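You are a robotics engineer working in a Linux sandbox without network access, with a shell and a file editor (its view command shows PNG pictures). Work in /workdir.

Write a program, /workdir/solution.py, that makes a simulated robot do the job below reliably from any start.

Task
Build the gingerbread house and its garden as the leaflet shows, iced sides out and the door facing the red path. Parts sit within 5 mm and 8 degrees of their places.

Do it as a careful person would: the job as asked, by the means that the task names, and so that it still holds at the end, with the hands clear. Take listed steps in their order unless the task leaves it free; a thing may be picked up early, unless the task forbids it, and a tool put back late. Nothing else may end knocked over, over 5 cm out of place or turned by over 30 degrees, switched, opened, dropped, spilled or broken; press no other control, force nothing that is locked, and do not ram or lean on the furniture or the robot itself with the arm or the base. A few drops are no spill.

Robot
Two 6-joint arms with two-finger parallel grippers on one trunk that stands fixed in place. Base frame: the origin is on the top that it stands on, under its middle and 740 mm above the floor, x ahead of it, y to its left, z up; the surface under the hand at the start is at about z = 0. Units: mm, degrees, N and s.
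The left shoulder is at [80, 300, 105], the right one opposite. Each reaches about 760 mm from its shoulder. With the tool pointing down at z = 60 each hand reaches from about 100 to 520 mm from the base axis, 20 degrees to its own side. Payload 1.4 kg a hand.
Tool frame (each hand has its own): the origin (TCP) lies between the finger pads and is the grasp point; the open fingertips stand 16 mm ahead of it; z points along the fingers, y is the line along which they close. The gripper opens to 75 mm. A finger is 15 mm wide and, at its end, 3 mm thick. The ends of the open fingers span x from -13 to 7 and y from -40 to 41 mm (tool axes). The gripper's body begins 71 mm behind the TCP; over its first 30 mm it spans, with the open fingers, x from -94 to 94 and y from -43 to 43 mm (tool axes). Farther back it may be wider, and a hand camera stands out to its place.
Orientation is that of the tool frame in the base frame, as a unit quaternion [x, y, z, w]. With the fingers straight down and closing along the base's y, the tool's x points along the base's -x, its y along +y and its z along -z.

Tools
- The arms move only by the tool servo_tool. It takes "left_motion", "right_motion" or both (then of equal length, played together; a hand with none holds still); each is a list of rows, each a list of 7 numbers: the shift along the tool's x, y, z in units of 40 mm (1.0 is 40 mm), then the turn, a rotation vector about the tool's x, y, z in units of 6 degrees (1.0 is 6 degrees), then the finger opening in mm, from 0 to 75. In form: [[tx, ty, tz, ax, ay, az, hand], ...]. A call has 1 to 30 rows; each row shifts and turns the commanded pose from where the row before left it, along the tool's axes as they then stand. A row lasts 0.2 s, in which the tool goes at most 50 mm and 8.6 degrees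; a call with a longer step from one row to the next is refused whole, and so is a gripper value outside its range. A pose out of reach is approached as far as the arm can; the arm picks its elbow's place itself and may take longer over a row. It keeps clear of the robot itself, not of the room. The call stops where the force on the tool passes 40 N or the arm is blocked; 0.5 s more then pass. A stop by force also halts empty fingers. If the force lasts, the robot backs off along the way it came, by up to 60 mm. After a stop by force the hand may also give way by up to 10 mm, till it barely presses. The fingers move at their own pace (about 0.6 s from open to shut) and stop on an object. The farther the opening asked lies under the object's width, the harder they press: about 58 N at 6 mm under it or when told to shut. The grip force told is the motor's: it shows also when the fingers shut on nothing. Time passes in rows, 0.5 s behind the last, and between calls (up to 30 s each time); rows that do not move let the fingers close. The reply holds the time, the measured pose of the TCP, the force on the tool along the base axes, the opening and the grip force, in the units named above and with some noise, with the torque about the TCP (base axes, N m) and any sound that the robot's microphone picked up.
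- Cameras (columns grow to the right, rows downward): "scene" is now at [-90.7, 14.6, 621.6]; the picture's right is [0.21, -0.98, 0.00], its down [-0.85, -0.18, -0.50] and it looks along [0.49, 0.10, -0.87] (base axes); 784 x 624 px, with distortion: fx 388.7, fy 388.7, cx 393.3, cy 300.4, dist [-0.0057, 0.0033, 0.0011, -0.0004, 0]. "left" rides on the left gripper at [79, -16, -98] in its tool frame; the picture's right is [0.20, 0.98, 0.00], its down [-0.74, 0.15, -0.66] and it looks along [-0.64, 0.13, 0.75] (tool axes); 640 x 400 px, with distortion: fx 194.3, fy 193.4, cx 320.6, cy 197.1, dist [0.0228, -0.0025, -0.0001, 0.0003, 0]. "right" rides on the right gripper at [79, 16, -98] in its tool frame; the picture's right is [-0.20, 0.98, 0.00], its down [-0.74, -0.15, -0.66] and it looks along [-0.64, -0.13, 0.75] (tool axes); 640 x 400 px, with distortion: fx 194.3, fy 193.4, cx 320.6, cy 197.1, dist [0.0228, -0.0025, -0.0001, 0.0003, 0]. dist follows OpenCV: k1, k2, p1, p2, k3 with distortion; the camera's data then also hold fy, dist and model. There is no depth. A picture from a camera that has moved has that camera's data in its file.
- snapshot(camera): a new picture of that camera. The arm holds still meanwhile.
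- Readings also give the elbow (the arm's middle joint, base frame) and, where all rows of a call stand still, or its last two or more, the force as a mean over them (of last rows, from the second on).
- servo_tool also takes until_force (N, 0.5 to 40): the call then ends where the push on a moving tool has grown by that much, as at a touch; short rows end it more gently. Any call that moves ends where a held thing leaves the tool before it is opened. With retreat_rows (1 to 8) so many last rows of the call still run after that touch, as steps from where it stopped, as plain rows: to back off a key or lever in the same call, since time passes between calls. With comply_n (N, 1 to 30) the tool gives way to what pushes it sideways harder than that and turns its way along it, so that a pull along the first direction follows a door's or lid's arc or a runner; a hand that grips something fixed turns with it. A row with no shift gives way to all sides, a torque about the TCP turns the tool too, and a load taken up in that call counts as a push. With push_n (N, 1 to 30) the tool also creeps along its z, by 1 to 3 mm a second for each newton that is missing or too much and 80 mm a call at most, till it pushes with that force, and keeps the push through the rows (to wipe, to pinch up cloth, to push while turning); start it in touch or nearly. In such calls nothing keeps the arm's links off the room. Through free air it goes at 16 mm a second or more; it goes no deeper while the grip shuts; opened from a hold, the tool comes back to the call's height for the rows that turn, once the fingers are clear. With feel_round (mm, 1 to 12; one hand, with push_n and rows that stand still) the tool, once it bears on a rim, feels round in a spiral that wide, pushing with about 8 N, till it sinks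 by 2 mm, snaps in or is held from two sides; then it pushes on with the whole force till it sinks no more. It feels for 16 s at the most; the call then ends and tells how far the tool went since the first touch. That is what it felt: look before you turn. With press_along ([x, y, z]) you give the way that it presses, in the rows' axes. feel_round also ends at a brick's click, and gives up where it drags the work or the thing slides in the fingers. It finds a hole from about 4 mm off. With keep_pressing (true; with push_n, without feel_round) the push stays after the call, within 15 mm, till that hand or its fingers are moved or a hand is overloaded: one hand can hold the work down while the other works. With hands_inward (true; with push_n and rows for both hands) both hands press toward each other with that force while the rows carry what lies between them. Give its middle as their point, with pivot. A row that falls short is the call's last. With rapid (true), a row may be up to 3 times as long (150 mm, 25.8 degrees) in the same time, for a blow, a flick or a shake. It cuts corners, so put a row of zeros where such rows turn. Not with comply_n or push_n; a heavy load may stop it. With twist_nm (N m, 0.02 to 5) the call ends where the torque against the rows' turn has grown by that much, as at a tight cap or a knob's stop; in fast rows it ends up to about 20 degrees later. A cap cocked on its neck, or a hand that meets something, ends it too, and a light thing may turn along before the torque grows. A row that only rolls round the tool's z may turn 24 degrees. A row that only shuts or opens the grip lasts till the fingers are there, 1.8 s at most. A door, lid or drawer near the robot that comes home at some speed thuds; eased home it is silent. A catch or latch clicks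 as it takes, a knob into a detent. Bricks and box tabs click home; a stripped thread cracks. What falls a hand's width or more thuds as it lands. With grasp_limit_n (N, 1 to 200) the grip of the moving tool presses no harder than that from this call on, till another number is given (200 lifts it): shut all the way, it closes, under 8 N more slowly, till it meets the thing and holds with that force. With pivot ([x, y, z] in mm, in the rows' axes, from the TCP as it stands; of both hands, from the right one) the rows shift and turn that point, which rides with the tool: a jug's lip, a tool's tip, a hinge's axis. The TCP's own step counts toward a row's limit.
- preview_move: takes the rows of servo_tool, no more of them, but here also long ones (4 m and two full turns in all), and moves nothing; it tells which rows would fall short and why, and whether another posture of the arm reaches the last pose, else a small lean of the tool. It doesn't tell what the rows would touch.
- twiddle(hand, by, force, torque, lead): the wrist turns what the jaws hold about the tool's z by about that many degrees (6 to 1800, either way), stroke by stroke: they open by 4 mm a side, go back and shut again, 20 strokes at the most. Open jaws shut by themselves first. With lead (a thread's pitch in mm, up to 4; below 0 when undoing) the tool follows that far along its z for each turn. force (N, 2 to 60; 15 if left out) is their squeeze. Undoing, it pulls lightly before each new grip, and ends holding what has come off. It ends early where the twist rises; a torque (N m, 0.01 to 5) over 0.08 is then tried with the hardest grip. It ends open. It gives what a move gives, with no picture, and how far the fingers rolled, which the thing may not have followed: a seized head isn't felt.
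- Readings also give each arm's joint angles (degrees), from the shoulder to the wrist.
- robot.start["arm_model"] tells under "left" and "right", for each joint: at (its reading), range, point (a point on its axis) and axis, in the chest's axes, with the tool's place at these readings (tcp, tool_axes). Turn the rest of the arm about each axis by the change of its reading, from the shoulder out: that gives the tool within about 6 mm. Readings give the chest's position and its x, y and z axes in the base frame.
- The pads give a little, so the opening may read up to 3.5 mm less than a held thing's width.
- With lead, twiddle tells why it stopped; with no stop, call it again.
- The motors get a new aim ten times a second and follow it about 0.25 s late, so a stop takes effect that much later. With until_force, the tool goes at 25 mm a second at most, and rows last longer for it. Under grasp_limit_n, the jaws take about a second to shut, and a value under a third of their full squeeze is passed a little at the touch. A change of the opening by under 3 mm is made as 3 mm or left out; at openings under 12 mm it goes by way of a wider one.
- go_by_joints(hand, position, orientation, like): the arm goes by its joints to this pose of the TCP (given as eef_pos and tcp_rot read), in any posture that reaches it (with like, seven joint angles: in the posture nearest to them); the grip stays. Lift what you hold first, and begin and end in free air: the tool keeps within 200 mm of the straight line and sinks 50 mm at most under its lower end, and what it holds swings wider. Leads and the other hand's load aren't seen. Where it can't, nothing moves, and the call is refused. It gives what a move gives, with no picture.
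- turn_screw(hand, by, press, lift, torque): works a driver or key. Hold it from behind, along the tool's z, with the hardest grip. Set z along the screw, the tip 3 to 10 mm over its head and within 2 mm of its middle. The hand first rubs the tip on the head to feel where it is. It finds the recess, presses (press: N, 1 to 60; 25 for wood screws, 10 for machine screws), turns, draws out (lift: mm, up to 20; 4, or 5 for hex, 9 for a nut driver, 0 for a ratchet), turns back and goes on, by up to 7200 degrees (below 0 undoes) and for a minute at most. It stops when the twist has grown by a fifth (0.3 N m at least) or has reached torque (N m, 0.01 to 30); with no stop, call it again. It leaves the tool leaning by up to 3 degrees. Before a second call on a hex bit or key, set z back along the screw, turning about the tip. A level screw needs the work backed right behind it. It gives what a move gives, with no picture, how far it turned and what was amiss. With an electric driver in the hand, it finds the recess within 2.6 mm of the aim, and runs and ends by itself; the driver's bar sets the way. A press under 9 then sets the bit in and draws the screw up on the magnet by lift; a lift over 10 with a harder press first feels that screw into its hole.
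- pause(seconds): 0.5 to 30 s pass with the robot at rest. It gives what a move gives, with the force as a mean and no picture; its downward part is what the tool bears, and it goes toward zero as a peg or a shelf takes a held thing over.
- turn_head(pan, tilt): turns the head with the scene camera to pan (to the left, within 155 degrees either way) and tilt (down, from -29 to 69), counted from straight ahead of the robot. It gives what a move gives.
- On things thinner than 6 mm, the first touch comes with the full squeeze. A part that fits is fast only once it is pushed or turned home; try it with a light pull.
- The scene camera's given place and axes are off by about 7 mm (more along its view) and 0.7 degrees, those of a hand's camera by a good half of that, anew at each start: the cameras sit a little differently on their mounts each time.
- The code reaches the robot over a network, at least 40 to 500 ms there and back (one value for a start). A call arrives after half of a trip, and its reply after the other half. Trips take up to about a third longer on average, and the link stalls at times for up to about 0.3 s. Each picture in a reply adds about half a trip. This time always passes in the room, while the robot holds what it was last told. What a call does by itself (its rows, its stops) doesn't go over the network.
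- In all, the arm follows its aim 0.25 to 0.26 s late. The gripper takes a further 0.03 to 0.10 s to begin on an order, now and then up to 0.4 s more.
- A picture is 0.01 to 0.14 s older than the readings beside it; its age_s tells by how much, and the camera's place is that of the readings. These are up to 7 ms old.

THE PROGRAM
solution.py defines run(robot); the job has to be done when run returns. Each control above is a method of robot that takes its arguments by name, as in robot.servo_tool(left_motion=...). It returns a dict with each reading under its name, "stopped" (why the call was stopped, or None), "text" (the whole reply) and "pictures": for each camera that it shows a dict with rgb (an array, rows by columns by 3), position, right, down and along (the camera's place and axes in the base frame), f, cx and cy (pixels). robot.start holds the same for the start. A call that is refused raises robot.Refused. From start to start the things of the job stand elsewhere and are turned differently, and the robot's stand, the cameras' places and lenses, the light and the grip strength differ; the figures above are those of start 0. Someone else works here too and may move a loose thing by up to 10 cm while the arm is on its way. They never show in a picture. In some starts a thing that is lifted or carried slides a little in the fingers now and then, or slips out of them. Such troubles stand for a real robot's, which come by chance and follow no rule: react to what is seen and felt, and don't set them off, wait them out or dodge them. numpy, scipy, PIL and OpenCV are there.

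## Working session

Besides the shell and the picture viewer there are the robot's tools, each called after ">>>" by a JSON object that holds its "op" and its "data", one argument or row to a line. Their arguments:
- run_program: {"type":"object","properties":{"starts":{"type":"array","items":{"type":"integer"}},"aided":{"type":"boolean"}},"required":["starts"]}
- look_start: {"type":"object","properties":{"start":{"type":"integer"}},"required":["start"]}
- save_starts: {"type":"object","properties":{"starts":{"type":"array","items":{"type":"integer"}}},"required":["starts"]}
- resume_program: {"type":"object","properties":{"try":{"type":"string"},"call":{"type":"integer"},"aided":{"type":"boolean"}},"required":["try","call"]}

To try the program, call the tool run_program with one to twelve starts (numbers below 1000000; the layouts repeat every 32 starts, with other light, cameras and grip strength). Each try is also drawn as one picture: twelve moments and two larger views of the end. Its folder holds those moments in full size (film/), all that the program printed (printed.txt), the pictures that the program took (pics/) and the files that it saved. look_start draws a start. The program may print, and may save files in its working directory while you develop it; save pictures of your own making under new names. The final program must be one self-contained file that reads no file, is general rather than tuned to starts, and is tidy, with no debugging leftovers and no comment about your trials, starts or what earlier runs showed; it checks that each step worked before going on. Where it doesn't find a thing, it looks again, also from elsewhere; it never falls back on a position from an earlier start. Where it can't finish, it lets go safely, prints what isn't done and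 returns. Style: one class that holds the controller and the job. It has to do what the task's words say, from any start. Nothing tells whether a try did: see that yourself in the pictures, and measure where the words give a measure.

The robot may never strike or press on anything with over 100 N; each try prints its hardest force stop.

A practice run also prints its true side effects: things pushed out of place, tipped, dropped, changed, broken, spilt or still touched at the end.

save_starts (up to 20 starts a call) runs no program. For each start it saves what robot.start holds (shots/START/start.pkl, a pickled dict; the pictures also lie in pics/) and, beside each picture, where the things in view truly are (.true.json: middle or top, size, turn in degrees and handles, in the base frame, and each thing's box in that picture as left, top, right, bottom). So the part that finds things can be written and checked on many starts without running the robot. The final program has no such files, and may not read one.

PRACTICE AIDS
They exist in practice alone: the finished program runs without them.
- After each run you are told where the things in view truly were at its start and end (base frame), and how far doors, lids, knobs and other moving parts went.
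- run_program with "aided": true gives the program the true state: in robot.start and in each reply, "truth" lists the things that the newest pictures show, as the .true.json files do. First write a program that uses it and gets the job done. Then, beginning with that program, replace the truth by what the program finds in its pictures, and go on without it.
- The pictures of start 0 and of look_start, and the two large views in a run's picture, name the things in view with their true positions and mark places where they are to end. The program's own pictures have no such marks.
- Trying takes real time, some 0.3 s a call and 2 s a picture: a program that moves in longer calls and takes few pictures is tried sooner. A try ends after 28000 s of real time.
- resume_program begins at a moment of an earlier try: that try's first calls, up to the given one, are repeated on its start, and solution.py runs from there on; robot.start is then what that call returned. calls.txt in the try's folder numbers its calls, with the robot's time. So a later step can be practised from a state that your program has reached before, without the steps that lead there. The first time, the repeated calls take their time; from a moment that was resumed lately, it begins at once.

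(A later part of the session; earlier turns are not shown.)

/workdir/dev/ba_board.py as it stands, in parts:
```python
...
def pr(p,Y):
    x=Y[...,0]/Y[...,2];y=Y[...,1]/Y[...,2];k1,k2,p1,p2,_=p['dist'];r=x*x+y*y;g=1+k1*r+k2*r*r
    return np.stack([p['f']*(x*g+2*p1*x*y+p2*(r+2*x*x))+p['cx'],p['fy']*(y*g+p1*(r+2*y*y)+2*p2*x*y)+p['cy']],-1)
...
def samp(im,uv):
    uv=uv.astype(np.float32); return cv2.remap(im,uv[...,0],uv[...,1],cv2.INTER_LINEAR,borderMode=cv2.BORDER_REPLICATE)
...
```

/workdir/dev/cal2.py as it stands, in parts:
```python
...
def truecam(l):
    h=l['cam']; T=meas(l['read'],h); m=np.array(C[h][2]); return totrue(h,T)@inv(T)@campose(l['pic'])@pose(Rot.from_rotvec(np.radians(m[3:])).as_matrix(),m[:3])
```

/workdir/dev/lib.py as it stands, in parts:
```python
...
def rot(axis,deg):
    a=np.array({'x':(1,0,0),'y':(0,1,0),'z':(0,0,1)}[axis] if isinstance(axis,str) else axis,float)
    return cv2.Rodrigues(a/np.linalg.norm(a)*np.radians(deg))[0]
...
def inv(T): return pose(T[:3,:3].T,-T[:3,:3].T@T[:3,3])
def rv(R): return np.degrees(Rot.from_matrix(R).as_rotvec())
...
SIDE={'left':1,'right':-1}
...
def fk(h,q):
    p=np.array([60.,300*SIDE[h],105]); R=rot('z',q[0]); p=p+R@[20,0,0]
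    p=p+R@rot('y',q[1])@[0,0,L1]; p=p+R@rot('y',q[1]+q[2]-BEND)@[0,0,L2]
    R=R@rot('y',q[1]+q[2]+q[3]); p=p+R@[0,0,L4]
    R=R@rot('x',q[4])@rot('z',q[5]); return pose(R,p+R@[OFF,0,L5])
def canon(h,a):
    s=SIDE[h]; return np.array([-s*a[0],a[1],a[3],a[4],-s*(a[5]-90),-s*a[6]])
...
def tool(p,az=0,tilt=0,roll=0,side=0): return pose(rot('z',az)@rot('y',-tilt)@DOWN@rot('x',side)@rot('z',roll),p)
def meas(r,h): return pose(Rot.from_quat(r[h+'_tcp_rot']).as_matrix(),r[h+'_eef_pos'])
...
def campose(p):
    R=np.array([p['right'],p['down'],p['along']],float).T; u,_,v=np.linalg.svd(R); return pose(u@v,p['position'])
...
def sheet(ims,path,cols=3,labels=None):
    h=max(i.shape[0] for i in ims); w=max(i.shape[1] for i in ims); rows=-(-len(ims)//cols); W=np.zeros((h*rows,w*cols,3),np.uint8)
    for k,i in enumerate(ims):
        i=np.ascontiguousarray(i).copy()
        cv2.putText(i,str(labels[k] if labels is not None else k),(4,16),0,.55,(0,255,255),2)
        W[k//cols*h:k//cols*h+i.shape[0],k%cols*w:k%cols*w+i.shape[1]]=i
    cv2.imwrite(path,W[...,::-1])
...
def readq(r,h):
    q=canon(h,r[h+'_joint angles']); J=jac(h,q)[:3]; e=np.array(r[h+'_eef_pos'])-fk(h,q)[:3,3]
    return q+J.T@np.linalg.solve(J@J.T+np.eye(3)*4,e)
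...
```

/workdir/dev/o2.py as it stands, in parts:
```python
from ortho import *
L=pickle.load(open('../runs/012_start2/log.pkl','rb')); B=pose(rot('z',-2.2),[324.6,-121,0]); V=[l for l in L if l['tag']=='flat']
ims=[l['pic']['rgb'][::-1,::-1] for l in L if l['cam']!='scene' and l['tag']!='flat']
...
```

View /workdir/pics/a.png

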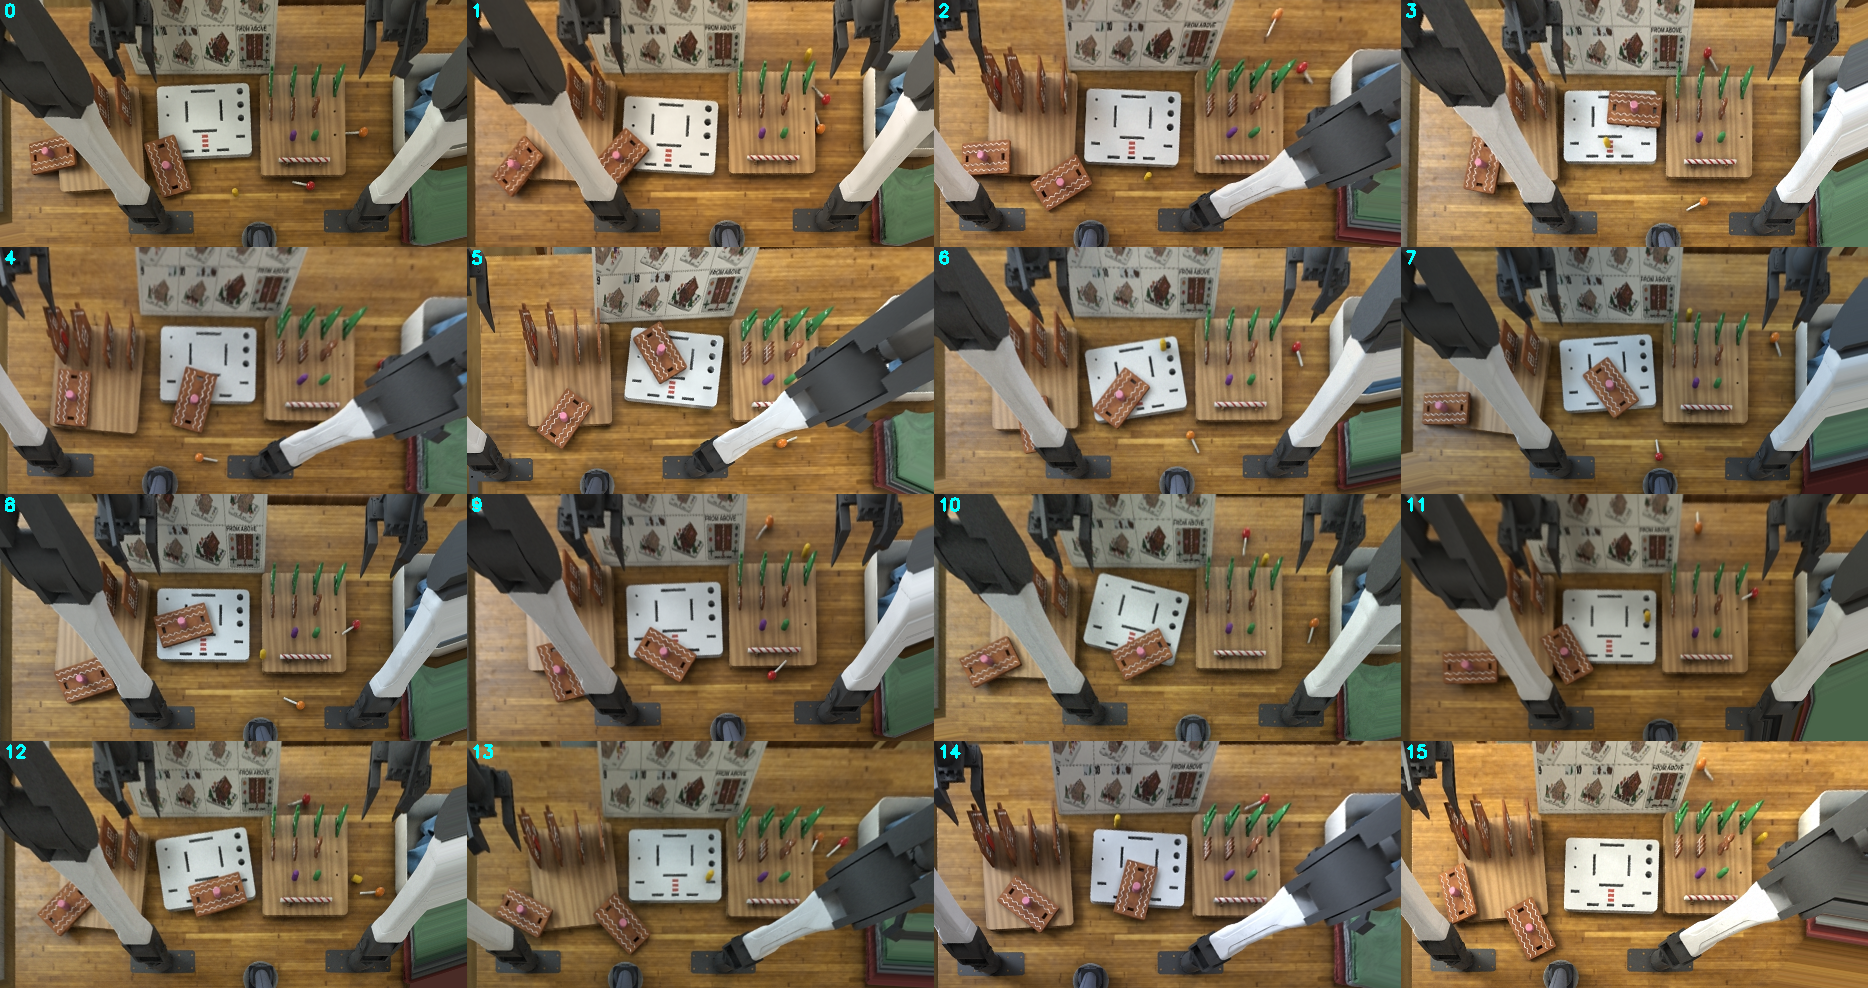

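```bash
cd /workdir/dev; python - <<'E'
from ba_board import *
from cal2 import *
for s in range(0,16,2):
    st=pickle.load(open(f'../shots/{s}/start.pkl','rb'))
    for h in SIDE:
        p=st['pictures'][h]; X=inv(fk(h,readq(st,h)))@campose(p); print(s,h[0],X[:3,3],rv(X[:3,:3]),p['f'],p['cx'],p['cy'],p['dist'][:2],p['rgb'].shape)
L=pickle.load(open('../runs/006_start2/log.pkl','rb'))
for h in SIDE:
    X=np.array([inv(fk(h,readq(l['read'],h)))@campose(l['pic']) for l in L if l['cam']==h]); print(h,np.median(X[:,:3,3],0),X[:,:3,3].std(0),np.median([rv(x[:3,:3]) for x in X],0),np.std([rv(x[:3,:3]) for x in X],0))
print({k:v for k,v in st.items() if k not in('pictures','text','arm_model')})
# tray ortho
def mos(I,z,xs,ys,s):
    acc=0;ws=1e-30
    for i in I:
        l=L[i]; Cc=truecam(l); M=inv(Cc); y,x=np.meshgrid(np.arange(ys[1],ys[0],-1/s),np.arange(xs[1],xs[0],-1/s)); P=np.dstack([x,y,x*0+z]); Y=P@M[:3,:3].T+M[:3,3]; uv=pr(l['pic'],Y); d=np.linalg.norm(Y,axis=2)
        w=(Y[...,2]>.4*d)*(uv[...,0]>0)*(uv[...,0]<639)*(uv[...,1]>0)*(uv[...,1]<160)*((Cc[2,3]-z)/d)**8/d**2
        acc=acc+samp(l['pic']['rgb'].astype(np.float32),uv)*w[...,None]; ws=ws+w
    im=(acc/ws[...,None]).astype(np.uint8); im[::int(50*s),::5]=im[::5,::int(50*s)]=(0,255,255); return im
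sheet([mos(range(27,38),16,(150,550),(-650,-250),1.6),mos(range(38,48),16,(150,550),(0,400),1.6)],'../pics/a.png',2)
E
```

```text
0 l [ 78.11 -17.24 -98.15] [-34.42 -27.86  74.73] 194.3 320.6 197.1 [ 0.02 -0.  ] (400, 640, 3)
0 r [ 78.14  16.81 -98.56] [-29.52 -36.1   96.88] 194.3 320.6 197.1 [ 0.02 -0.  ] (400, 640, 3)
2 l [ 77.99 -17.03 -98.12] [-34.37 -27.96  74.83] 194.3 320.6 197.1 [ 0.02 -0.  ] (400, 640, 3)
2 r [ 78.34  17.05 -98.35] [-29.47 -36.31  96.88] 194.3 320.6 197.1 [ 0.02 -0.  ] (400, 640, 3)
4 l [ 77.7  -16.42 -98.15] [-34.31 -27.9   74.66] 194.3 320.6 197.1 [ 0.02 -0.  ] (400, 640, 3)
4 r [ 78.86  17.   -98.04] [-29.38 -36.28  96.79] 194.3 320.6 197.1 [ 0.02 -0.  ] (400, 640, 3)
6 l [ 78.25 -17.11 -97.85] [-34.32 -28.    74.86] 194.3 320.6 197.1 [ 0.02 -0.  ] (400, 640, 3)
6 r [ 78.17  16.77 -98.43] [-29.49 -36.28  96.89] 194.3 320.6 197.1 [ 0.02 -0.  ] (400, 640, 3)
8 l [ 77.4  -16.32 -98.28] [-34.32 -28.03  74.7 ] 194.3 320.6 197.1 [ 0.02 -0.  ] (400, 640, 3)
8 r [ 78.9   17.02 -98.36] [-29.53 -36.29  96.72] 194.3 320.6 197.1 [ 0.02 -0.  ] (400, 640, 3)
10 l [ 79.72 -16.22 -98.14] [-34.43 -27.93  74.72] 194.3 320.6 197.1 [ 0.02 -0.  ] (400, 640, 3)
10 r [ 78.52  15.55 -98.47] [-29.51 -36.11  96.88] 194.3 320.6 197.1 [ 0.02 -0.  ] (400, 640, 3)
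12 l [ 78.4  -17.27 -98.36] [-34.31 -27.98  74.68] 194.3 320.6 197.1 [ 0.02 -0.  ] (400, 640, 3)
12 r [ 78.28  17.12 -98.36] [-29.43 -36.24  96.81] 194.3 320.6 197.1 [ 0.02 -0.  ] (400, 640, 3)
14 l [ 79.17 -16.78 -97.96] [-34.38 -27.98  74.67] 194.3 320.6 197.1 [ 0.02 -0.  ] (400, 640, 3)
14 r [ 78.2   16.31 -98.29] [-29.56 -36.18  96.81] 194.3 320.6 197.1 [ 0.02 -0.  ] (400, 640, 3)
left [ 77.78 -16.85 -97.92] [0.52 0.76 0.4 ] [-34.34 -27.97  74.75] [0.08 0.09 0.07]
right [ 78.08  16.7  -98.26] [0.59 0.65 0.33] [-29.47 -36.28  96.91] [0.07 0.06 0.06]
{'stopped': None, 't': 0.0, 'left_eef_pos': [397.1, 295.5, 109.0], 'left_tcp_rot': [0.0, 1.0, -0.004, -0.004], 'left_force': [0.2, 0.3, -0.2], 'left_wrist_torque': [-0.02, 0.01, 0.03], 'left_gripper_width': 75.0, 'left_grip_force': 0.1, 'left_joint angles': [0.5, 24.8, 0.0, 78.1, 77.6, 89.6, 0.5], 'left_elbow': [191.1, 299.0, 344.9], 'right_eef_pos': [160.5, -541.8, 124.4], 'right_tcp_rot': [0.002, 1.0, -0.006, -0.004], 'right_force': [-0.2, 0.0, -0.1], 'right_wrist_torque': [-0.02, 0.03, -0.03], 'right_gripper_width': 75.0, 'right_grip_force': 0.1, 'right_joint angles': [-58.7, 1.8, 0.0, 103.1, 74.8, 90.7, -58.5], 'right_elbow': [74.8, -324.0, 369.1], 'chest position': [0.0, 0.2, 105.0], 'chest axes': [[1.0, 0.0, 0.0], [0.0, 1.0, 0.0], [0.0, 0.0, 1.0]], 'head pan, tilt': [-15.8, 57.9]}
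```

View /workdir/pics/a.png

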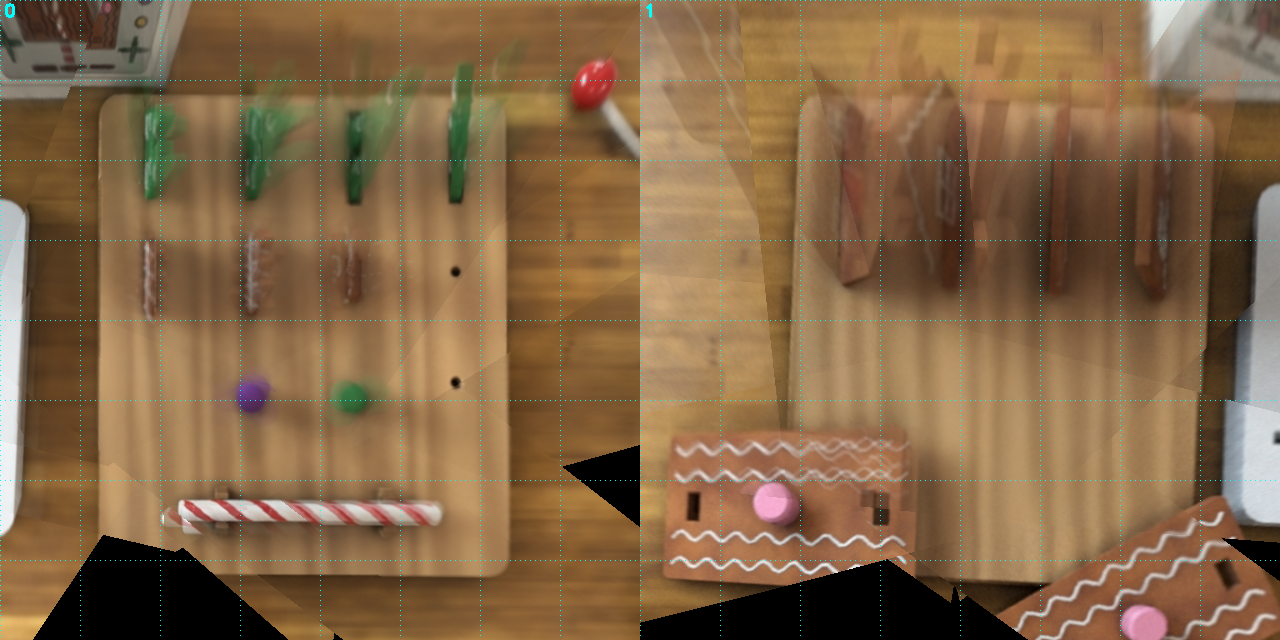

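```bash
cd /workdir/dev; python - <<'E'
from ba_board import *
from cal2 import *
for run in ('006_start2','011_start2','012_start2','007_start2'):
  L=pickle.load(open(f'../runs/{run}/log.pkl','rb'))
  for h in SIDE:
    U=[l for l in L if l['cam']==h]
    if len(U)<5: continue
    Tj=[fk(h,canon(h,l['read'][h+'_joint angles'])) for l in U]
    X=np.array([inv(T)@campose(l['pic']) for T,l in zip(Tj,U)]); E=np.array([(inv(T)@np.r_[l['read'][h+'_eef_pos'],1])[:3] for T,l in zip(Tj,U)])
    Eb=np.array([l['read'][h+'_eef_pos']-T[:3,3] for T,l in zip(Tj,U)])
    print(run,h,'cam-vs-joints',X[:,:3,3].mean(0),X[:,:3,3].std(0),np.std([rv(x[:3,:3]) for x in X],0),'eef-vs-joints',E.mean(0),E.std(0),'base',Eb.mean(0),Eb.std(0),'rot',np.std([rv((inv(T)@meas(l['read'],h))[:3,:3]) for T,l in zip(Tj,U)],0))
L=pickle.load(open(f'../runs/007_start2/log.pkl','rb'))
for l in L[:12]: print(l['pic']['position'],l['read']['right_eef_pos'],l['read']['right_joint angles'],l['read']['right_tcp_rot'],l['pic']['along'])
E
```

```text
006_start2 left cam-vs-joints [ 78.   -16.58 -97.83] [0.54 0.76 0.43] [0.08 0.09 0.07] eef-vs-joints [ 0.04 -0.09  0.04] [0.23 0.26 0.21] base [-0.05 -0.02 -0.06] [0.21 0.23 0.26] rot [0.05 0.08 0.06]
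006_start2 right cam-vs-joints [ 78.19  16.61 -98.19] [0.61 0.62 0.36] [0.09 0.06 0.06] eef-vs-joints [-0.01  0.02  0.05] [0.22 0.21 0.21] base [-0.05  0.01 -0.06] [0.18 0.24 0.21] rot [0.06 0.05 0.06]
011_start2 right cam-vs-joints [ 78.03  16.82 -98.06] [0.3  0.56 0.29] [0.08 0.07 0.08] eef-vs-joints [0.05 0.11 0.05] [0.27 0.31 0.23] base [-0.03  0.06 -0.05] [0.2  0.34 0.26] rot [0.06 0.07 0.06]
012_start2 left cam-vs-joints [ 77.81 -16.91 -97.85] [0.28 0.25 0.23] [0.04 0.04 0.04] eef-vs-joints [-0.11 -0.   -0.07] [0.27 0.21 0.24] base [ 0.05 -0.04  0.11] [0.18 0.22 0.31] rot [0.05 0.08 0.07]
012_start2 right cam-vs-joints [ 77.8   16.54 -98.16] [0.3  0.42 0.4 ] [0.07 0.09 0.12] eef-vs-joints [-0.04  0.01 -0.07] [0.27 0.25 0.15] base [-0.07 -0.05  0.08] [0.25 0.23 0.2 ] rot [0.06 0.06 0.04]
007_start2 right cam-vs-joints [ 78.3   17.11 -98.28] [0.26 0.21 0.19] [0.06 0.04 0.03] eef-vs-joints [ 0.02 -0.   -0.05] [0.2  0.25 0.24] base [-0.07 -0.02  0.03] [0.16 0.25 0.26] rot [0.04 0.06 0.05]
[ 301.7 -150.8  155.7] [395.3, -134.2, 71.8] [25.9, 23.7, 0.0, 87.1, 59.5, 90.6, 5.8] [-0.173, 0.981, 0.018, 0.083] [ 0.76  0.14 -0.63]
[ 302.1 -150.5  155.9] [395.6, -133.7, 72.4] [25.9, 23.7, 0.0, 86.9, 59.5, 90.6, 5.8] [-0.173, 0.981, 0.018, 0.084] [ 0.76  0.14 -0.63]
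[ 304.2 -150.   155.3] [397.5, -133.0, 71.9] [25.9, 24.1, 0.0, 86.4, 59.5, 90.5, 5.8] [-0.173, 0.981, 0.019, 0.085] [ 0.76  0.14 -0.63]
[ 305.  -149.2  155.5] [399.0, -132.3, 72.2] [25.9, 24.3, 0.0, 86.1, 59.6, 90.7, 5.8] [-0.174, 0.981, 0.018, 0.086] [ 0.76  0.14 -0.63]
[ 305.1 -149.1  155.5] [399.2, -132.3, 72.2] [26.0, 24.3, 0.0, 86.0, 59.5, 90.8, 5.8] [-0.174, 0.981, 0.018, 0.086] [ 0.76  0.14 -0.63]
[ 305.3 -149.1  155.4] [399.5, -132.1, 72.3] [25.9, 24.3, 0.0, 86.0, 59.5, 90.7, 5.8] [-0.174, 0.981, 0.018, 0.087] [ 0.76  0.14 -0.63]
[ 305.5 -149.2  155.4] [399.9, -132.3, 72.1] [25.9, 24.3, 0.0, 86.0, 59.4, 90.8, 5.8] [-0.173, 0.981, 0.018, 0.088] [ 0.77  0.14 -0.63]
[ 284.8 -112.7  152.5] [378.7, -129.7, 69.0] [26.9, 20.7, 0.0, 91.9, 58.5, 94.3, 26.8] [0.002, 0.996, 0.002, 0.086] [ 0.76 -0.13 -0.63]
[ 286.1 -111.6  156.2] [379.8, -128.6, 72.4] [27.0, 21.2, 0.0, 90.4, 59.8, 94.3, 26.8] [0.001, 0.996, 0.001, 0.084] [ 0.76 -0.13 -0.64]
[ 284.3 -112.7  151.9] [377.7, -130.2, 68.2] [27.1, 21.0, 0.0, 91.6, 59.0, 94.6, 26.6] [-0.001, 0.997, -0.002, 0.083] [ 0.76 -0.14 -0.64]
[ 281.2 -110.5  155.8] [375.1, -127.7, 72.1] [27.6, 20.2, 0.0, 91.8, 59.2, 94.5, 27.3] [0.001, 0.996, 0.001, 0.086] [ 0.76 -0.13 -0.63]
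[ 283.4 -115.7  151.2] [377.3, -132.0, 67.7] [26.9, 20.5, 0.0, 92.4, 58.3, 94.4, 26.0] [-0.004, 0.996, 0.0, 0.085] [ 0.76 -0.13 -0.63]
```

```bash
mkdir -p /workdir/src; cd /workdir/src; cat > 1_geometry.py <<'E'
"""Builds the gingerbread house and its garden.

Every thing has a shape, and one Kalman filter holds the poses of all things together with the errors of the
arms and cameras. Pictures feed it by fitting the shapes' edges. Units: mm and degrees; twists are in radians.
"""
import itertools
from types import SimpleNamespace as Record

import cv2
import numpy as np
from scipy.spatial.transform import Rotation

UP = np.array([0.0, 0.0, 1.0])
DEGREE = np.pi / 180


# ---------------------------------------------------------------- poses (4 x 4 matrices, or stacks of them)

def spin(axis, degrees):
    angle = np.radians(np.asarray(degrees, float))
    i, j = {"x": (1, 2), "y": (2, 0), "z": (0, 1)}[axis]
    pose = np.zeros(angle.shape + (4, 4)) + np.eye(4)
    pose[..., i, i] = pose[..., j, j] = np.cos(angle)
    pose[..., j, i], pose[..., i, j] = np.sin(angle), -np.sin(angle)
    return pose


def shift(x, y, z):
    offset = np.stack(np.broadcast_arrays(x, y, z), -1)
    pose = np.zeros(offset.shape[:-1] + (4, 4)) + np.eye(4)
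    pose[..., :3, 3] = offset
    return pose


def inverse(pose):
    return np.linalg.inv(pose)


def apply(pose, points):
    return points @ np.swapaxes(pose[..., :3, :3], -1, -2) + pose[..., None, :3, 3]


def from_twist(twist):
    pose = shift(*twist[:3])
    pose[:3, :3] = Rotation.from_rotvec(twist[3:]).as_matrix()
    return pose


def to_twist(pose):
    return np.r_[pose[:3, 3], Rotation.from_matrix(pose[:3, :3]).as_rotvec()]


def adjoint(pose):
    matrix = np.kron(np.eye(2), pose[:3, :3])
    matrix[:3, 3:] = np.cross(pose[:3, 3], pose[:3, :3].T).T
    return matrix


def length(vectors):
    return np.linalg.norm(vectors, axis=-1)


def unit(vectors):
    return vectors / (length(vectors)[..., None] + 1e-12)


def dot(a, b):
    return (a * b).sum(-1)


def spread(mm, degrees):
    """Standard deviations of a twist."""
    return np.r_[np.broadcast_to(mm, 3), np.broadcast_to(degrees, 3) * DEGREE]


def mismatch(a, b):
    """Distance and angle between two poses."""
    twist = to_twist(inverse(a) @ b)
    return length(twist[:3]), length(twist[3:]) / DEGREE


def aligned(vector):
    """The least rotation that takes z to the vector."""
    axis = np.cross(UP, vector)
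    angle = np.arctan2(length(axis), vector[2])
    return from_twist(np.r_[0, 0, 0, unit(axis + [1e-9, 0, 0]) * angle])


# ---------------------------------------------------------------- the arms

SIDES = {"left": 1, "right": -1}
UPPER_ARM, FOREARM, ELBOW_BEND, WRIST, TOOL_OFFSET, TOOL_LENGTH = 264.0, 252.3, 13.77, 74.0, 44.06, 166.3
JOINT_LOW = np.array([-148.0, -88, 2, -88, -88, -118])
JOINT_HIGH = np.array([148.0, 118, 175, 88, 88, 118])
JOINT_AXES = (2, 1, 1, 1, 0, 2)
CAMERA_MOUNTS = {"left": from_twist(np.r_[78.0, -16.7, -98.1, np.radians([-34.35, -27.97, 74.73])]),
                 "right": from_twist(np.r_[78.0, 16.7, -98.1, np.radians([-29.47, -36.26, 96.87])])}
POINT_DOWN = spin("y", 180)


def link_frames(side, joints):
    """The frames of the six links and of the tool."""
    pan, shoulder, elbow, pitch, yaw, roll = np.moveaxis(joints, -1, 0)
    steps = (shift(60, 300 * side, 105) @ spin("z", pan), shift(20, 0, 0) @ spin("y", shoulder),
             shift(0, 0, UPPER_ARM) @ spin("y", elbow - ELBOW_BEND),
             shift(0, 0, FOREARM) @ spin("y", pitch + ELBOW_BEND),
             shift(0, 0, WRIST) @ spin("x", yaw), spin("z", roll), shift(TOOL_OFFSET, 0, TOOL_LENGTH))
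    return list(itertools.accumulate(steps, np.matmul))


def tool_pose(side, joints):
    return link_frames(side, joints)[-1]


def solve_joints(side, pose):
    """Joint angles for tool poses; out of reach the elbow comes out straighter than it can be."""
    wrist = pose[..., :3, :] @ [-TOOL_OFFSET, 0, -TOOL_LENGTH, 1] - [60, 300 * side, 105]
    pan = np.degrees(np.arctan2(wrist[..., 1], wrist[..., 0]))
    hand = spin("z", -pan) @ pose
    lean = np.degrees(np.arctan2(hand[..., 0, 2], hand[..., 2, 2])) % 360
    yaw = -np.degrees(np.arcsin(np.clip(hand[..., 1, 2], -1, 1)))
    roll = np.degrees(np.arctan2(hand[..., 1, 0], hand[..., 1, 1]))
    out = length(wrist[..., :2]) - 20 - WRIST * np.sin(lean * DEGREE)
    up = wrist[..., 2] - WRIST * np.cos(lean * DEGREE)
    cosine = (out ** 2 + up ** 2 - UPPER_ARM ** 2 - FOREARM ** 2) / (2 * UPPER_ARM * FOREARM)
    bend = np.arccos(np.clip(cosine, -1, 1))
    shoulder = np.degrees(np.arctan2(out, up) - np.arctan2(FOREARM * np.sin(bend), UPPER_ARM + FOREARM * np.cos(bend)))
    elbow = np.degrees(bend) + ELBOW_BEND
    return np.stack([pan, shoulder, elbow, lean - shoulder - elbow, yaw, roll], -1)


def joint_room(joints):
    """Degrees to the nearest joint limit, counting a nearly straight elbow as one."""
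    room = np.minimum(joints - JOINT_LOW, JOINT_HIGH - joints).min(-1)
    return np.minimum(room, joints[..., 2] - ELBOW_BEND - 12)


def joint_twists(side, joints):
    """The twist of the tool in the base frame for one degree of each joint (6 x 6)."""
    frames = link_frames(side, joints)
    axes = np.array([frame[:3, k] for frame, k in zip(frames, JOINT_AXES)]) * DEGREE
    return np.c_[np.cross([frame[:3, 3] for frame in frames[:6]], axes), axes].T


def gravity_torques(side, joints):
    frames = link_frames(side, joints)
    masses = ((1, 1.5, (0, 0, 132)), (2, 1.0, (0, 0, 126)), (3, 0.45, (0, 0, 37)), (4, 0.4, (0, 0, 0)),
              (5, 0.7, (9, 0, 71)))
    torques = np.zeros(6)
    for link, mass, centre in masses:
        for j in range(link + 1):
            lever = (frames[link] @ np.r_[centre, 1])[:3] - frames[j][:3, 3]
            torques[j] -= 0.00981 * mass * np.cross(lever, UP) @ frames[j][:3, JOINT_AXES[j]]
    return torques


def read_joints(hand, reply):
    """Joint angles from a reply, refined by the more finely given tool position."""
    side, given = SIDES[hand], reply[hand + "_joint angles"]
    joints = np.array([-side * given[0], given[1], given[3], given[4], -side * (given[5] - 90), -side * given[6]])
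    position = tool_pose(side, joints)[:3, 3]
    slope = (adjoint(shift(*-position)) @ joint_twists(side, joints))[:3]
    return joints + slope.T @ np.linalg.solve(slope @ slope.T + 4 * np.eye(3), reply[hand + "_eef_pos"] - position)


# Cross-sections of a finger: z, rear x, inner and outer distance from the pad's plane. Its front lies at x = 7.
FINGER = np.array([[16, -8, 0, 2.6], [-12, -33, 0, 7.2], [-30, -54, 1.5, 15.5], [-50, -88, 3, 24.8], [-66, -94, 4.5, 24.8]])
FINGER_FRONT = 7.0


def finger_balls():
    """Balls (x, y from the pad's plane, z, radius) that fill one finger."""
    balls = []
    for z in (14.7, 11, 6.5, 1, -5.5, -13, -22, -33, -46, -58):
        rear, outer = (np.interp(-z, -FINGER[:, 0], FINGER[:, k]) for k in (1, 3))
        radius = outer / 2
        count = int((FINGER_FRONT - rear - 2 * radius) / max(1.2 * radius, 4.5)) + 2
        balls += [(x, radius, z, radius) for x in np.linspace(rear + radius, FINGER_FRONT - radius, count)]
    return np.array(balls)


def body_balls(side):
    """Balls (x, y, z, radius) that fill the gripper's housing, its motor and its camera."""
    balls = [(x, y, -78, 7) for x in np.linspace(-87, 4, 9) for y in np.linspace(-36, 36, 7)]
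    balls += [(x, y, -65, 7) for x in np.linspace(-87, 4, 9) for y in (-29, 29)]
    balls += [(x, y, -94, 12) for x in (-80, -4) for y in (-24, -8, 8, 24)]
    balls += [(-TOOL_OFFSET, 0, z, 34) for z in (-105, -125, -145, -166)]
    balls += [(x, -16 * side, -114, 14) for x in (5, 25, 45, 65)]
    balls += [(86, -16 * side + y, -107, 19) for y in (-6, 6)]
    return np.array(balls, float)


FINGER_BALLS = finger_balls()
BODY_BALLS = {side: body_balls(side) for side in (1, -1)}
LINK_BALLS = ((0, np.array([[10.0, 0, -10, 52], [0, 0, -60, 48]])),
              (1, np.array([[0.0, 0, z, 42] for z in np.linspace(40, 230, 6)] + [[0, 0, UPPER_ARM, 55]])),
              (2, np.array([[x, 0.0, z, 42] for x, z in zip(np.linspace(-45, -5, 6), np.linspace(40, 215, 6))])),
              (3, np.array([[0.0, 0, z, 44] for z in (0, 37, 74)])))
POLE_BALLS = np.array([[0.0, 0, z, 32] for z in range(0, 560, 40)] + [[0, 0, -10, 52]])
BASE_BALLS = np.array([[x, 300 * side + y, -6.0, 12] for side in (1, -1) for x in (35, 55, 75, 88)
                       for y in range(-90, 91, 15)])


def hand_balls(side, opening):
    finger = FINGER_BALLS + [0, opening / 2, 0, 0]
    return np.vstack([finger, finger * [1, -1, 1, 1], BODY_BALLS[side]])


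def carried(pose, balls):
    centres = apply(pose, balls[:, :3])
    return np.concatenate([centres, np.broadcast_to(balls[:, 3:], centres.shape[:-1] + (1,))], -1)


def link_balls(side, joints):
    frames = link_frames(side, joints)
    return np.concatenate([carried(frames[link], balls) for link, balls in LINK_BALLS], -2)


E
cat > 2_shapes.py <<'E'
# ---------------------------------------------------------------- shapes

# An edge sample shows: only in silhouette; also as a fold; always as a step of colour; as a white line;
# or only in silhouette, on a round face.
OUTLINE, FOLD, MARK, LINE, ROUND = range(5)
EDGE = np.dtype([("point", float, 3), ("along", float, 3), ("face", float, 3), ("flank", float, 3),
                 ("out", float, 3), ("kind", int), ("colour", int), ("step", float)])
# Weights on log red, green and blue whose sum is higher inside a thing of that colour than around it.
CONTRASTS = {"white": (0, 0, 0.6), "black": (-0.25, -0.25, -0.25), "wood": (0.3, 0.3, 0.3), "ginger": (2, -2, 0),
             "green": (-1, 1, 0), "red": (1, -1, 0), "orange": (1.6, -0.9, -0.5), "yellow": (-0.6, 1.5, -0.8),
             "purple": (0, -0.8, 0.8), "pink": (0, -1, 1.2)}
CONTRAST_WEIGHTS = np.array(list(CONTRASTS.values()))
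UPRIGHT = spin("x", 90)
CELL, RIM = 0.5, 16.0


def edge_samples(point, along, face, flank, kind, colour, step, out=None):
    edges = np.zeros(len(point), EDGE)
    edges["point"], edges["along"], edges["face"], edges["flank"] = point, along, face, flank
    edges["out"] = unit(edges["face"] + edges["flank"]) if out is None else out
    edges["kind"], edges["colour"], edges["step"] = kind, list(CONTRASTS).index(colour), step
    return edges


def moved_edges(pose, edges):
    edges = edges.copy()
    edges["point"] = apply(pose, edges["point"])
    for name in ("along", "face", "flank", "out"):
        edges[name] = edges[name] @ pose[:3, :3].T
    return edges


def trace(line, step, closed=True):
    """Points along a flat polyline, with their directions and right-hand normals."""
    line = np.c_[np.asarray(line, float), np.zeros(len(line))]
    points, directions = [], []
    for a, b in zip(line, np.roll(line, -1, 0) if closed else line[1:]):
        count = max(1, round(length(b - a) / step))
        points.append(a + np.outer((np.arange(count) + 0.5) / count, b - a))
        directions.append(np.tile(unit(b - a), (count, 1)))
    return np.vstack(points), np.vstack(directions), np.cross(np.vstack(directions), UP)


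def box(x, y, width, height, radius=0):
    signs = np.array([(1, 1), (-1, 1), (-1, -1), (1, -1)])
    centres = [x, y] + signs * [width / 2 - radius, height / 2 - radius]
    if not radius:
        return centres
    return np.vstack([arc(*centre, radius, 90 * k, 90 * k + 90, 5) for k, centre in enumerate(centres)])


def arc(x, y, radius, start=0, end=345, count=24):
    angles = np.radians(np.linspace(start, end, count))
    return np.c_[x + radius * np.cos(angles), y + radius * np.sin(angles)]


def mirrored(half):
    """The whole outline from its right half, given from the bottom up."""
    half = np.asarray(half, float)
    return np.vstack([half, (half * [-1, 1])[::-1][half[::-1, 0] > 0]])


def distance_field(outline, holes=()):
    corner = outline.min(0) - RIM
    size = np.ceil((outline.max(0) + RIM - corner) / CELL).astype(int)
    mask = np.zeros(size[::-1], np.uint8)
    for value, line in [(1, outline)] + [(0, hole) for hole in holes]:
        cv2.fillPoly(mask, [np.round((line - corner) / CELL * 16).astype(np.int32)], value, shift=4)
    inside, outside = (cv2.distanceTransform(m, cv2.DIST_L2, 5) for m in (mask, 1 - mask))
    return corner, (outside - np.maximum(inside - 1, 0)) * CELL


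def prism(outline, low, high, colour, holes=(), bevel=0.0, step=2.0):
    """An outline drawn out along z. With a bevel, the holes' upper rims are chamfered and dark inside."""
    edges = []
    for line in [outline] + ([] if bevel else [hole[::-1] for hole in holes]):
        points, along, out = trace(line, step)
        edges += [edge_samples(points + UP * z, along, UP * sign, out, FOLD, colour, step)
                  for z, sign in ((high, 1), (low, -1))]
        corners = np.c_[line, np.zeros(len(line))]
        after = np.cross(unit(np.roll(corners, -1, 0) - corners), UP)
        before = np.roll(after, 1, 0)
        sharp = np.cross(before, after)[:, 2] > 0.5
        count = max(2, round((high - low) / step))
        edges += [edge_samples(corners[sharp] + UP * z, UP, before[sharp], after[sharp], FOLD, colour, step)
                  for z in np.linspace(low + 1.2, high - 1.2, count)]
    for hole in holes if bevel else ():
        points, along, out = trace(hole[::-1], step)
        slope = unit(out + UP)
        edges += [edge_samples(points + UP * high - out * bevel, along, UP, slope, OUTLINE, colour, step),
                  edge_samples(points + UP * (high - bevel), along, slope, out, MARK, colour, step, out)]
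    corner, field = distance_field(outline, holes)
    return [Record(frame=np.eye(4), corner=corner, field=field, span=(low, high))], np.concatenate(edges)


def lathe(profile, colour):
    """A profile of (radius, z), given from the bottom up, turned about z."""
    profile = np.asarray(profile, float)
    points, along, out = trace(profile, 2.0, closed=False)
    normals = np.cross(unit(np.diff(np.c_[profile, np.zeros(len(profile))], axis=0)), UP)
    rims = np.c_[profile, np.zeros(len(profile))][1:-1]
    kinds = np.where(dot(normals[:-1], normals[1:]) < 0.8, FOLD, ROUND)
    side = edge_samples(points, along, out @ spin("y", 7.5)[:3, :3], out @ spin("y", -7.5)[:3, :3], ROUND, colour, 2.0)
    rings = edge_samples(rims, UP, normals[:-1], normals[1:], kinds, colour, rims[:, 0] * 15 * DEGREE)
    edges = [moved_edges(spin("z", angle) @ UPRIGHT, np.concatenate([side, rings])) for angle in range(0, 360, 15)]
    corner, field = distance_field(mirrored(profile))
    return [Record(frame=np.eye(4), corner=corner, field=field, span=None)], np.concatenate(edges)


def icing(lines, z):
    """White lines on the face at z, which looks away from z = 0."""
    traces = [trace(line, 2.5, closed=False) for line in lines]
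    face = UP * np.sign(z)
    return [], np.concatenate([edge_samples(p + UP * z, t, face, face, LINE, "white", 2.5, n) for p, t, n in traces])


def shape(*pieces, frame=np.eye(4)):
    """Joins pieces (solids, edges), all moved by frame."""
    solids = [Record(**{**vars(solid), "frame": solid.frame @ inverse(frame)}) for piece in pieces for solid in piece[0]]
    edges = moved_edges(frame, np.concatenate([piece[1] for piece in pieces]))
    body = edges["point"][edges["kind"] != LINE]
    hull = body[np.sort(np.unique(np.round(body / 6), axis=0, return_index=True)[1])]
    return Record(solids=solids, edges=edges, hull=hull, low=body.min(0), high=body.max(0))


def surface_distance(form, points):
    """Signed distance of points, given in the shape's frame, from its surface."""
    nearest = np.full(points.shape[:-1], np.inf)
    for solid in form.solids:
        local = apply(solid.frame, points)
        flat = local[..., :2] if solid.span else np.stack([length(local[..., :2]), local[..., 2]], -1)
        cells = (flat - solid.corner) / CELL
        inner = np.clip(cells, 0, np.array(solid.field.shape[::-1]) - 1)
        index = (inner + 0.5).astype(int)
        distance = solid.field[index[..., 1], index[..., 0]] + length(cells - inner) * CELL
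        if solid.span:
            beyond = np.maximum(solid.span[0] - local[..., 2], local[..., 2] - solid.span[1])
            distance = np.where((distance > 0) & (beyond > 0), np.hypot(distance, beyond), np.maximum(distance, beyond))
        nearest = np.minimum(nearest, distance)
    return nearest


def blocks_sight(form, eye, points, depth):
    """Which points the shape hides from the eye (all in its frame); the sight line has to run that deep in it."""
    rays = eye - points
    reach = length(rays)
    rays = rays / reach[:, None] + 1e-9
    ends = (np.stack([form.low - 1, form.high + 1])[:, None] - points) / rays
    enter, leave = np.maximum(ends.min(0).max(1), 1.8), np.minimum(ends.max(0).min(1), reach)
    crossing = np.flatnonzero(enter < leave)
    hidden = np.zeros(len(points), bool)
    if len(crossing):
        ranges = np.linspace(enter[crossing], leave[crossing], 14)
        hidden[crossing] = surface_distance(form, points[crossing] + ranges[..., None] * rays[crossing]).min(0) < -depth
    return hidden


def window(x, z, size):
    h = size / 2
    return [[(x + k, z - h), (x + k, z + h)] for k in (-h, 0, h)] + [[(x - h, z + k), (x + h, z + k)] for k in (-h, 0, h)]


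def plate(half, colour, lines=(), both_sides=True):
    """A biscuit standing in the x-z plane with its shoulders at z = 0; its iced side looks along -y."""
    iced = [icing(lines, z) for z in ((3.3, -3.3) if both_sides else (3.3,)) if len(lines)]
    return shape(prism(mirrored(half), -3, 3, colour), *iced, frame=UPRIGHT)


def jaw_shape(opening):
    """The edges of both fingers' front halves, in the tool frame."""
    z, rear, inner, outer = FINGER[:4].T
    front = np.full(4, FINGER_FRONT)
    corners = [np.c_[x, y + opening / 2, z] for x, y in ((rear, inner), (front, inner), (front, outer), (rear, outer))]
    edges = []
    for k in range(3):
        ring = [corner[k:k + 2] for corner in corners]
        normals = [unit(np.cross(b[0] - a[0], a[0] - a[1])) for a, b in zip(ring, ring[1:] + ring[:1])]
        for j in range(3):
            points = np.linspace(*ring[j], 14)[1:-1]
            edges.append(edge_samples(points, unit(points[1] - points[0]), normals[j - 1], normals[j], OUTLINE, "black", 2))
    tip = np.linspace(corners[1][0], corners[2][0], 5)[1:-1]
    edges = np.concatenate(edges + [edge_samples(tip, (0, 1, 0), UP, (1, 0, 0), FOLD, "black", 2)])
    return shape(([], edges), ([], moved_edges(np.diag([1.0, -1, 1, 1]), edges)))


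TAB, PEG = 11.0, 11.0
BOARD_TOP, TRAY_TOP = 18.0, 16.0
RIDGE, PEG_FROM_RIDGE = 115.0, 47.0
GABLE_X, WALL_X, WALL_Y, FRONT_X = (88.9, -30.0), 29.45, 51.7, -88.9
TREE_X, TREE_Y, FENCE_Y = -50.7, 106.5, 52.4
LOLLIPOP_HOLES = {"orange": (76.5, 108.0), "red": (21.7, 108.1)}
GUMDROP_HOLES = {"green": (84.0, -110.1), "purple": (44.1, -110.1), "yellow": (4.2, -110.1)}
BALL, LOLLIPOP_TIP, GUMDROP_HALF = 12.4, 55.6, 14.0


def board_shape():
    slots = [box(x, 0, 7.6, 72) for x in GABLE_X] + [box(FRONT_X, 0, 7.6, 22)]
    for s in (1, -1):
        slots += [box(WALL_X, s * WALL_Y, 62, 7.6), box(TREE_X, s * TREE_Y, 7.6, 26), box(FRONT_X, s * FENCE_Y, 7.6, 36)]
    slots += [arc(x, y, 3.3, 0, 330, 12) for x, y in LOLLIPOP_HOLES.values()]
    slots += [arc(x, y, 9.5) for x, y in GUMDROP_HOLES.values()]
    solids, edges = prism(box(0, 0, 212, 276, 15), -BOARD_TOP, 0, "white", slots, bevel=1.0, step=2.5)
    rim = np.maximum(np.abs(edges["point"][:, 0]) - 100, np.abs(edges["point"][:, 1]) - 130) > 0
    edges["kind"][rim], edges["step"][rim] = OUTLINE, 0.8
    stripes = [trace(box(x, 0, 9, 18), 3) for x in (-46, -60, -74)]
    path = np.concatenate([edge_samples(p, t, UP, UP, MARK, "red", 3, n) for p, t, n in stripes])
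    return shape((solids, edges), ([], path))


def gable_shape(windows, door):
    peg = [(8.3, 0), (8.3, 7), (6, PEG), (-6, PEG), (-8.3, 7), (-8.3, 0)]
    peg = [(0.7071 * (PEG_FROM_RIDGE + a + b), RIDGE - 0.7071 * (PEG_FROM_RIDGE + a - b)) for a, b in peg]
    half = [(35, -TAB), (35, 0), (55, 0), (55, RIDGE - 55), *peg, (0, RIDGE)]
    lines = [line for spot in windows for line in window(*spot)]
    if door:
        lines.append([(15, 3), *arc(0, 29, 15, 0, 180, 7), (-15, 3)])
    return plate(half, "ginger", lines, both_sides=False)


def roof_shape():
    """Lies in the x-y plane with its long side along y, and its knob's foot at the origin."""
    y = np.linspace(-72, 72, 61)
    waves = [np.c_[s * (x - 2.7 * np.cos(y * 2 * np.pi / 19.3) * -1), y] for x in (19, 36) for s in (1, -1)]
    return shape(prism(box(0, 0, 94, 158), -6, 0, "ginger", [box(0, s * 59.5, 18, 9) for s in (1, -1)], step=3),
                 lathe([(0, -1), (11, -1), (11, 17.5), (10.2, 18.6), (0, 18.6)], "pink"), icing(waves, 0.3))


def lollipop_shape(colour):
    """Stands along z, with the middle of its ball at the origin."""
    return shape(lathe(arc(0, 0, BALL, -90, 90, 13).clip([0, -99]), colour),
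                 lathe([(0, -LOLLIPOP_TIP), (2.5, -LOLLIPOP_TIP), (2.5, -BALL), (0, -BALL)], "white"))


def gumdrop_shape(colour):
    return shape(lathe([(0, -14), (7.6, -14), (8.5, -13), (8.5, 5), (8.0, 9), (6.6, 12.2), (4.5, 13.6), (0, 14)], colour))


def boughs(*spots):
    return [[(x - 4.5, z + 1.3), (x, z - 1.3), (x + 4.5, z + 1.3)] for x, z in spots]


SHAPES = {
    "board": board_shape(),
    "tray": shape(prism(box(0, 0, 300, 256, 10), -TRAY_TOP, 0, "wood", step=8)),
    "wall": plate([(30, -TAB), (30, 0), (55.5, 0), (55.5, 59)], "ginger",
                  window(25, 29, 22.5) + window(-25, 29, 22.5), both_sides=False),
    "back gable": gable_shape([(0, 40, 26)], door=False),
    "front gable": gable_shape([(0, 71, 17), (34, 31, 17), (-34, 31, 17)], door=True),
    "lower tree": plate([(12, -TAB), (12, 0), (28, 0), (28, 5), (19, 21.6), (22.3, 21.6), (13.3, 42), (16.3, 42),
                         (11, 58.3), (5.7, 58.3), (4.1, 54.5), (4.1, 30)], "green", boughs((12, 27.5), (-12, 27.5))),
    "upper tree": plate([(4.1, 30.8), (4.1, 3), (6, 0), (28, 0), (28, 6), (18.6, 22.3), (22.3, 22.3), (13.3, 42.7),
                         (16.5, 42.7), (7.8, 62.3), (10.3, 62.3), (0, 82)], "green",
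                        boughs((12, 27.8), (-12, 27.8), (0, 67))),
    "fence": plate([(17, -TAB), (17, 0), (24, 0), (24, 26), (18, 34.3), (12, 26.5), (6, 34.3), (0, 26.5)], "ginger",
                   [[(x, 4), (x, 28.5)] for x in (-18, -6, 6, 18)] + [[(-22, 14), (22, 14)]]),
    "man": plate([(10, -TAB), (10, 0), (15.5, 0), (15.5, 4), (9.3, 19), (9.3, 24), (17.5, 23.5), (20, 28), (17, 33.5),
                  *arc(0, 44.5, 9.2, -50, 90, 8).clip([0, 0])], "ginger"),
    "roof": roof_shape(),
    "candy stick": shape(lathe([(0, -75), (4.5, -75), (6, -73), (6, 73), (4.5, 75), (0, 75)], "white")),
    **{colour + " lollipop": lollipop_shape(colour) for colour in LOLLIPOP_HOLES},
    **{colour + " gumdrop": gumdrop_shape(colour) for colour in GUMDROP_HOLES},
}


E
cd ../dev; python - <<'E'
from ba_board import *
from cal2 import *
L=pickle.load(open('../runs/006_start2/log.pkl','rb'))+pickle.load(open('../runs/012_start2/log.pkl','rb')); ims=[]
for i,T in ((39,pose(rot('z',-2),[422,202-3,16])),(42,pose(rot('z',-2),[422,202-3,16]))):
    M=inv(truecam(L[i]))@T; x,z=np.meshgrid(np.arange(-70,70,.25),np.arange(125,-10,-.25)); im=samp(L[i]['pic']['rgb'],pr(L[i]['pic'],np.dstack([x,x*0,z])@M[:3,:3].T+M[:3,3])); im[20::40,::5]=im[::5,::40]=(0,255,255); ims.append(im)
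ims.append(L[47]['pic']['rgb'][20:155,160:300][::-1,::-1].repeat(4,0).repeat(4,1))
sheet(ims,'../pics/a.png',3)
E
```

```text
(no output)
```

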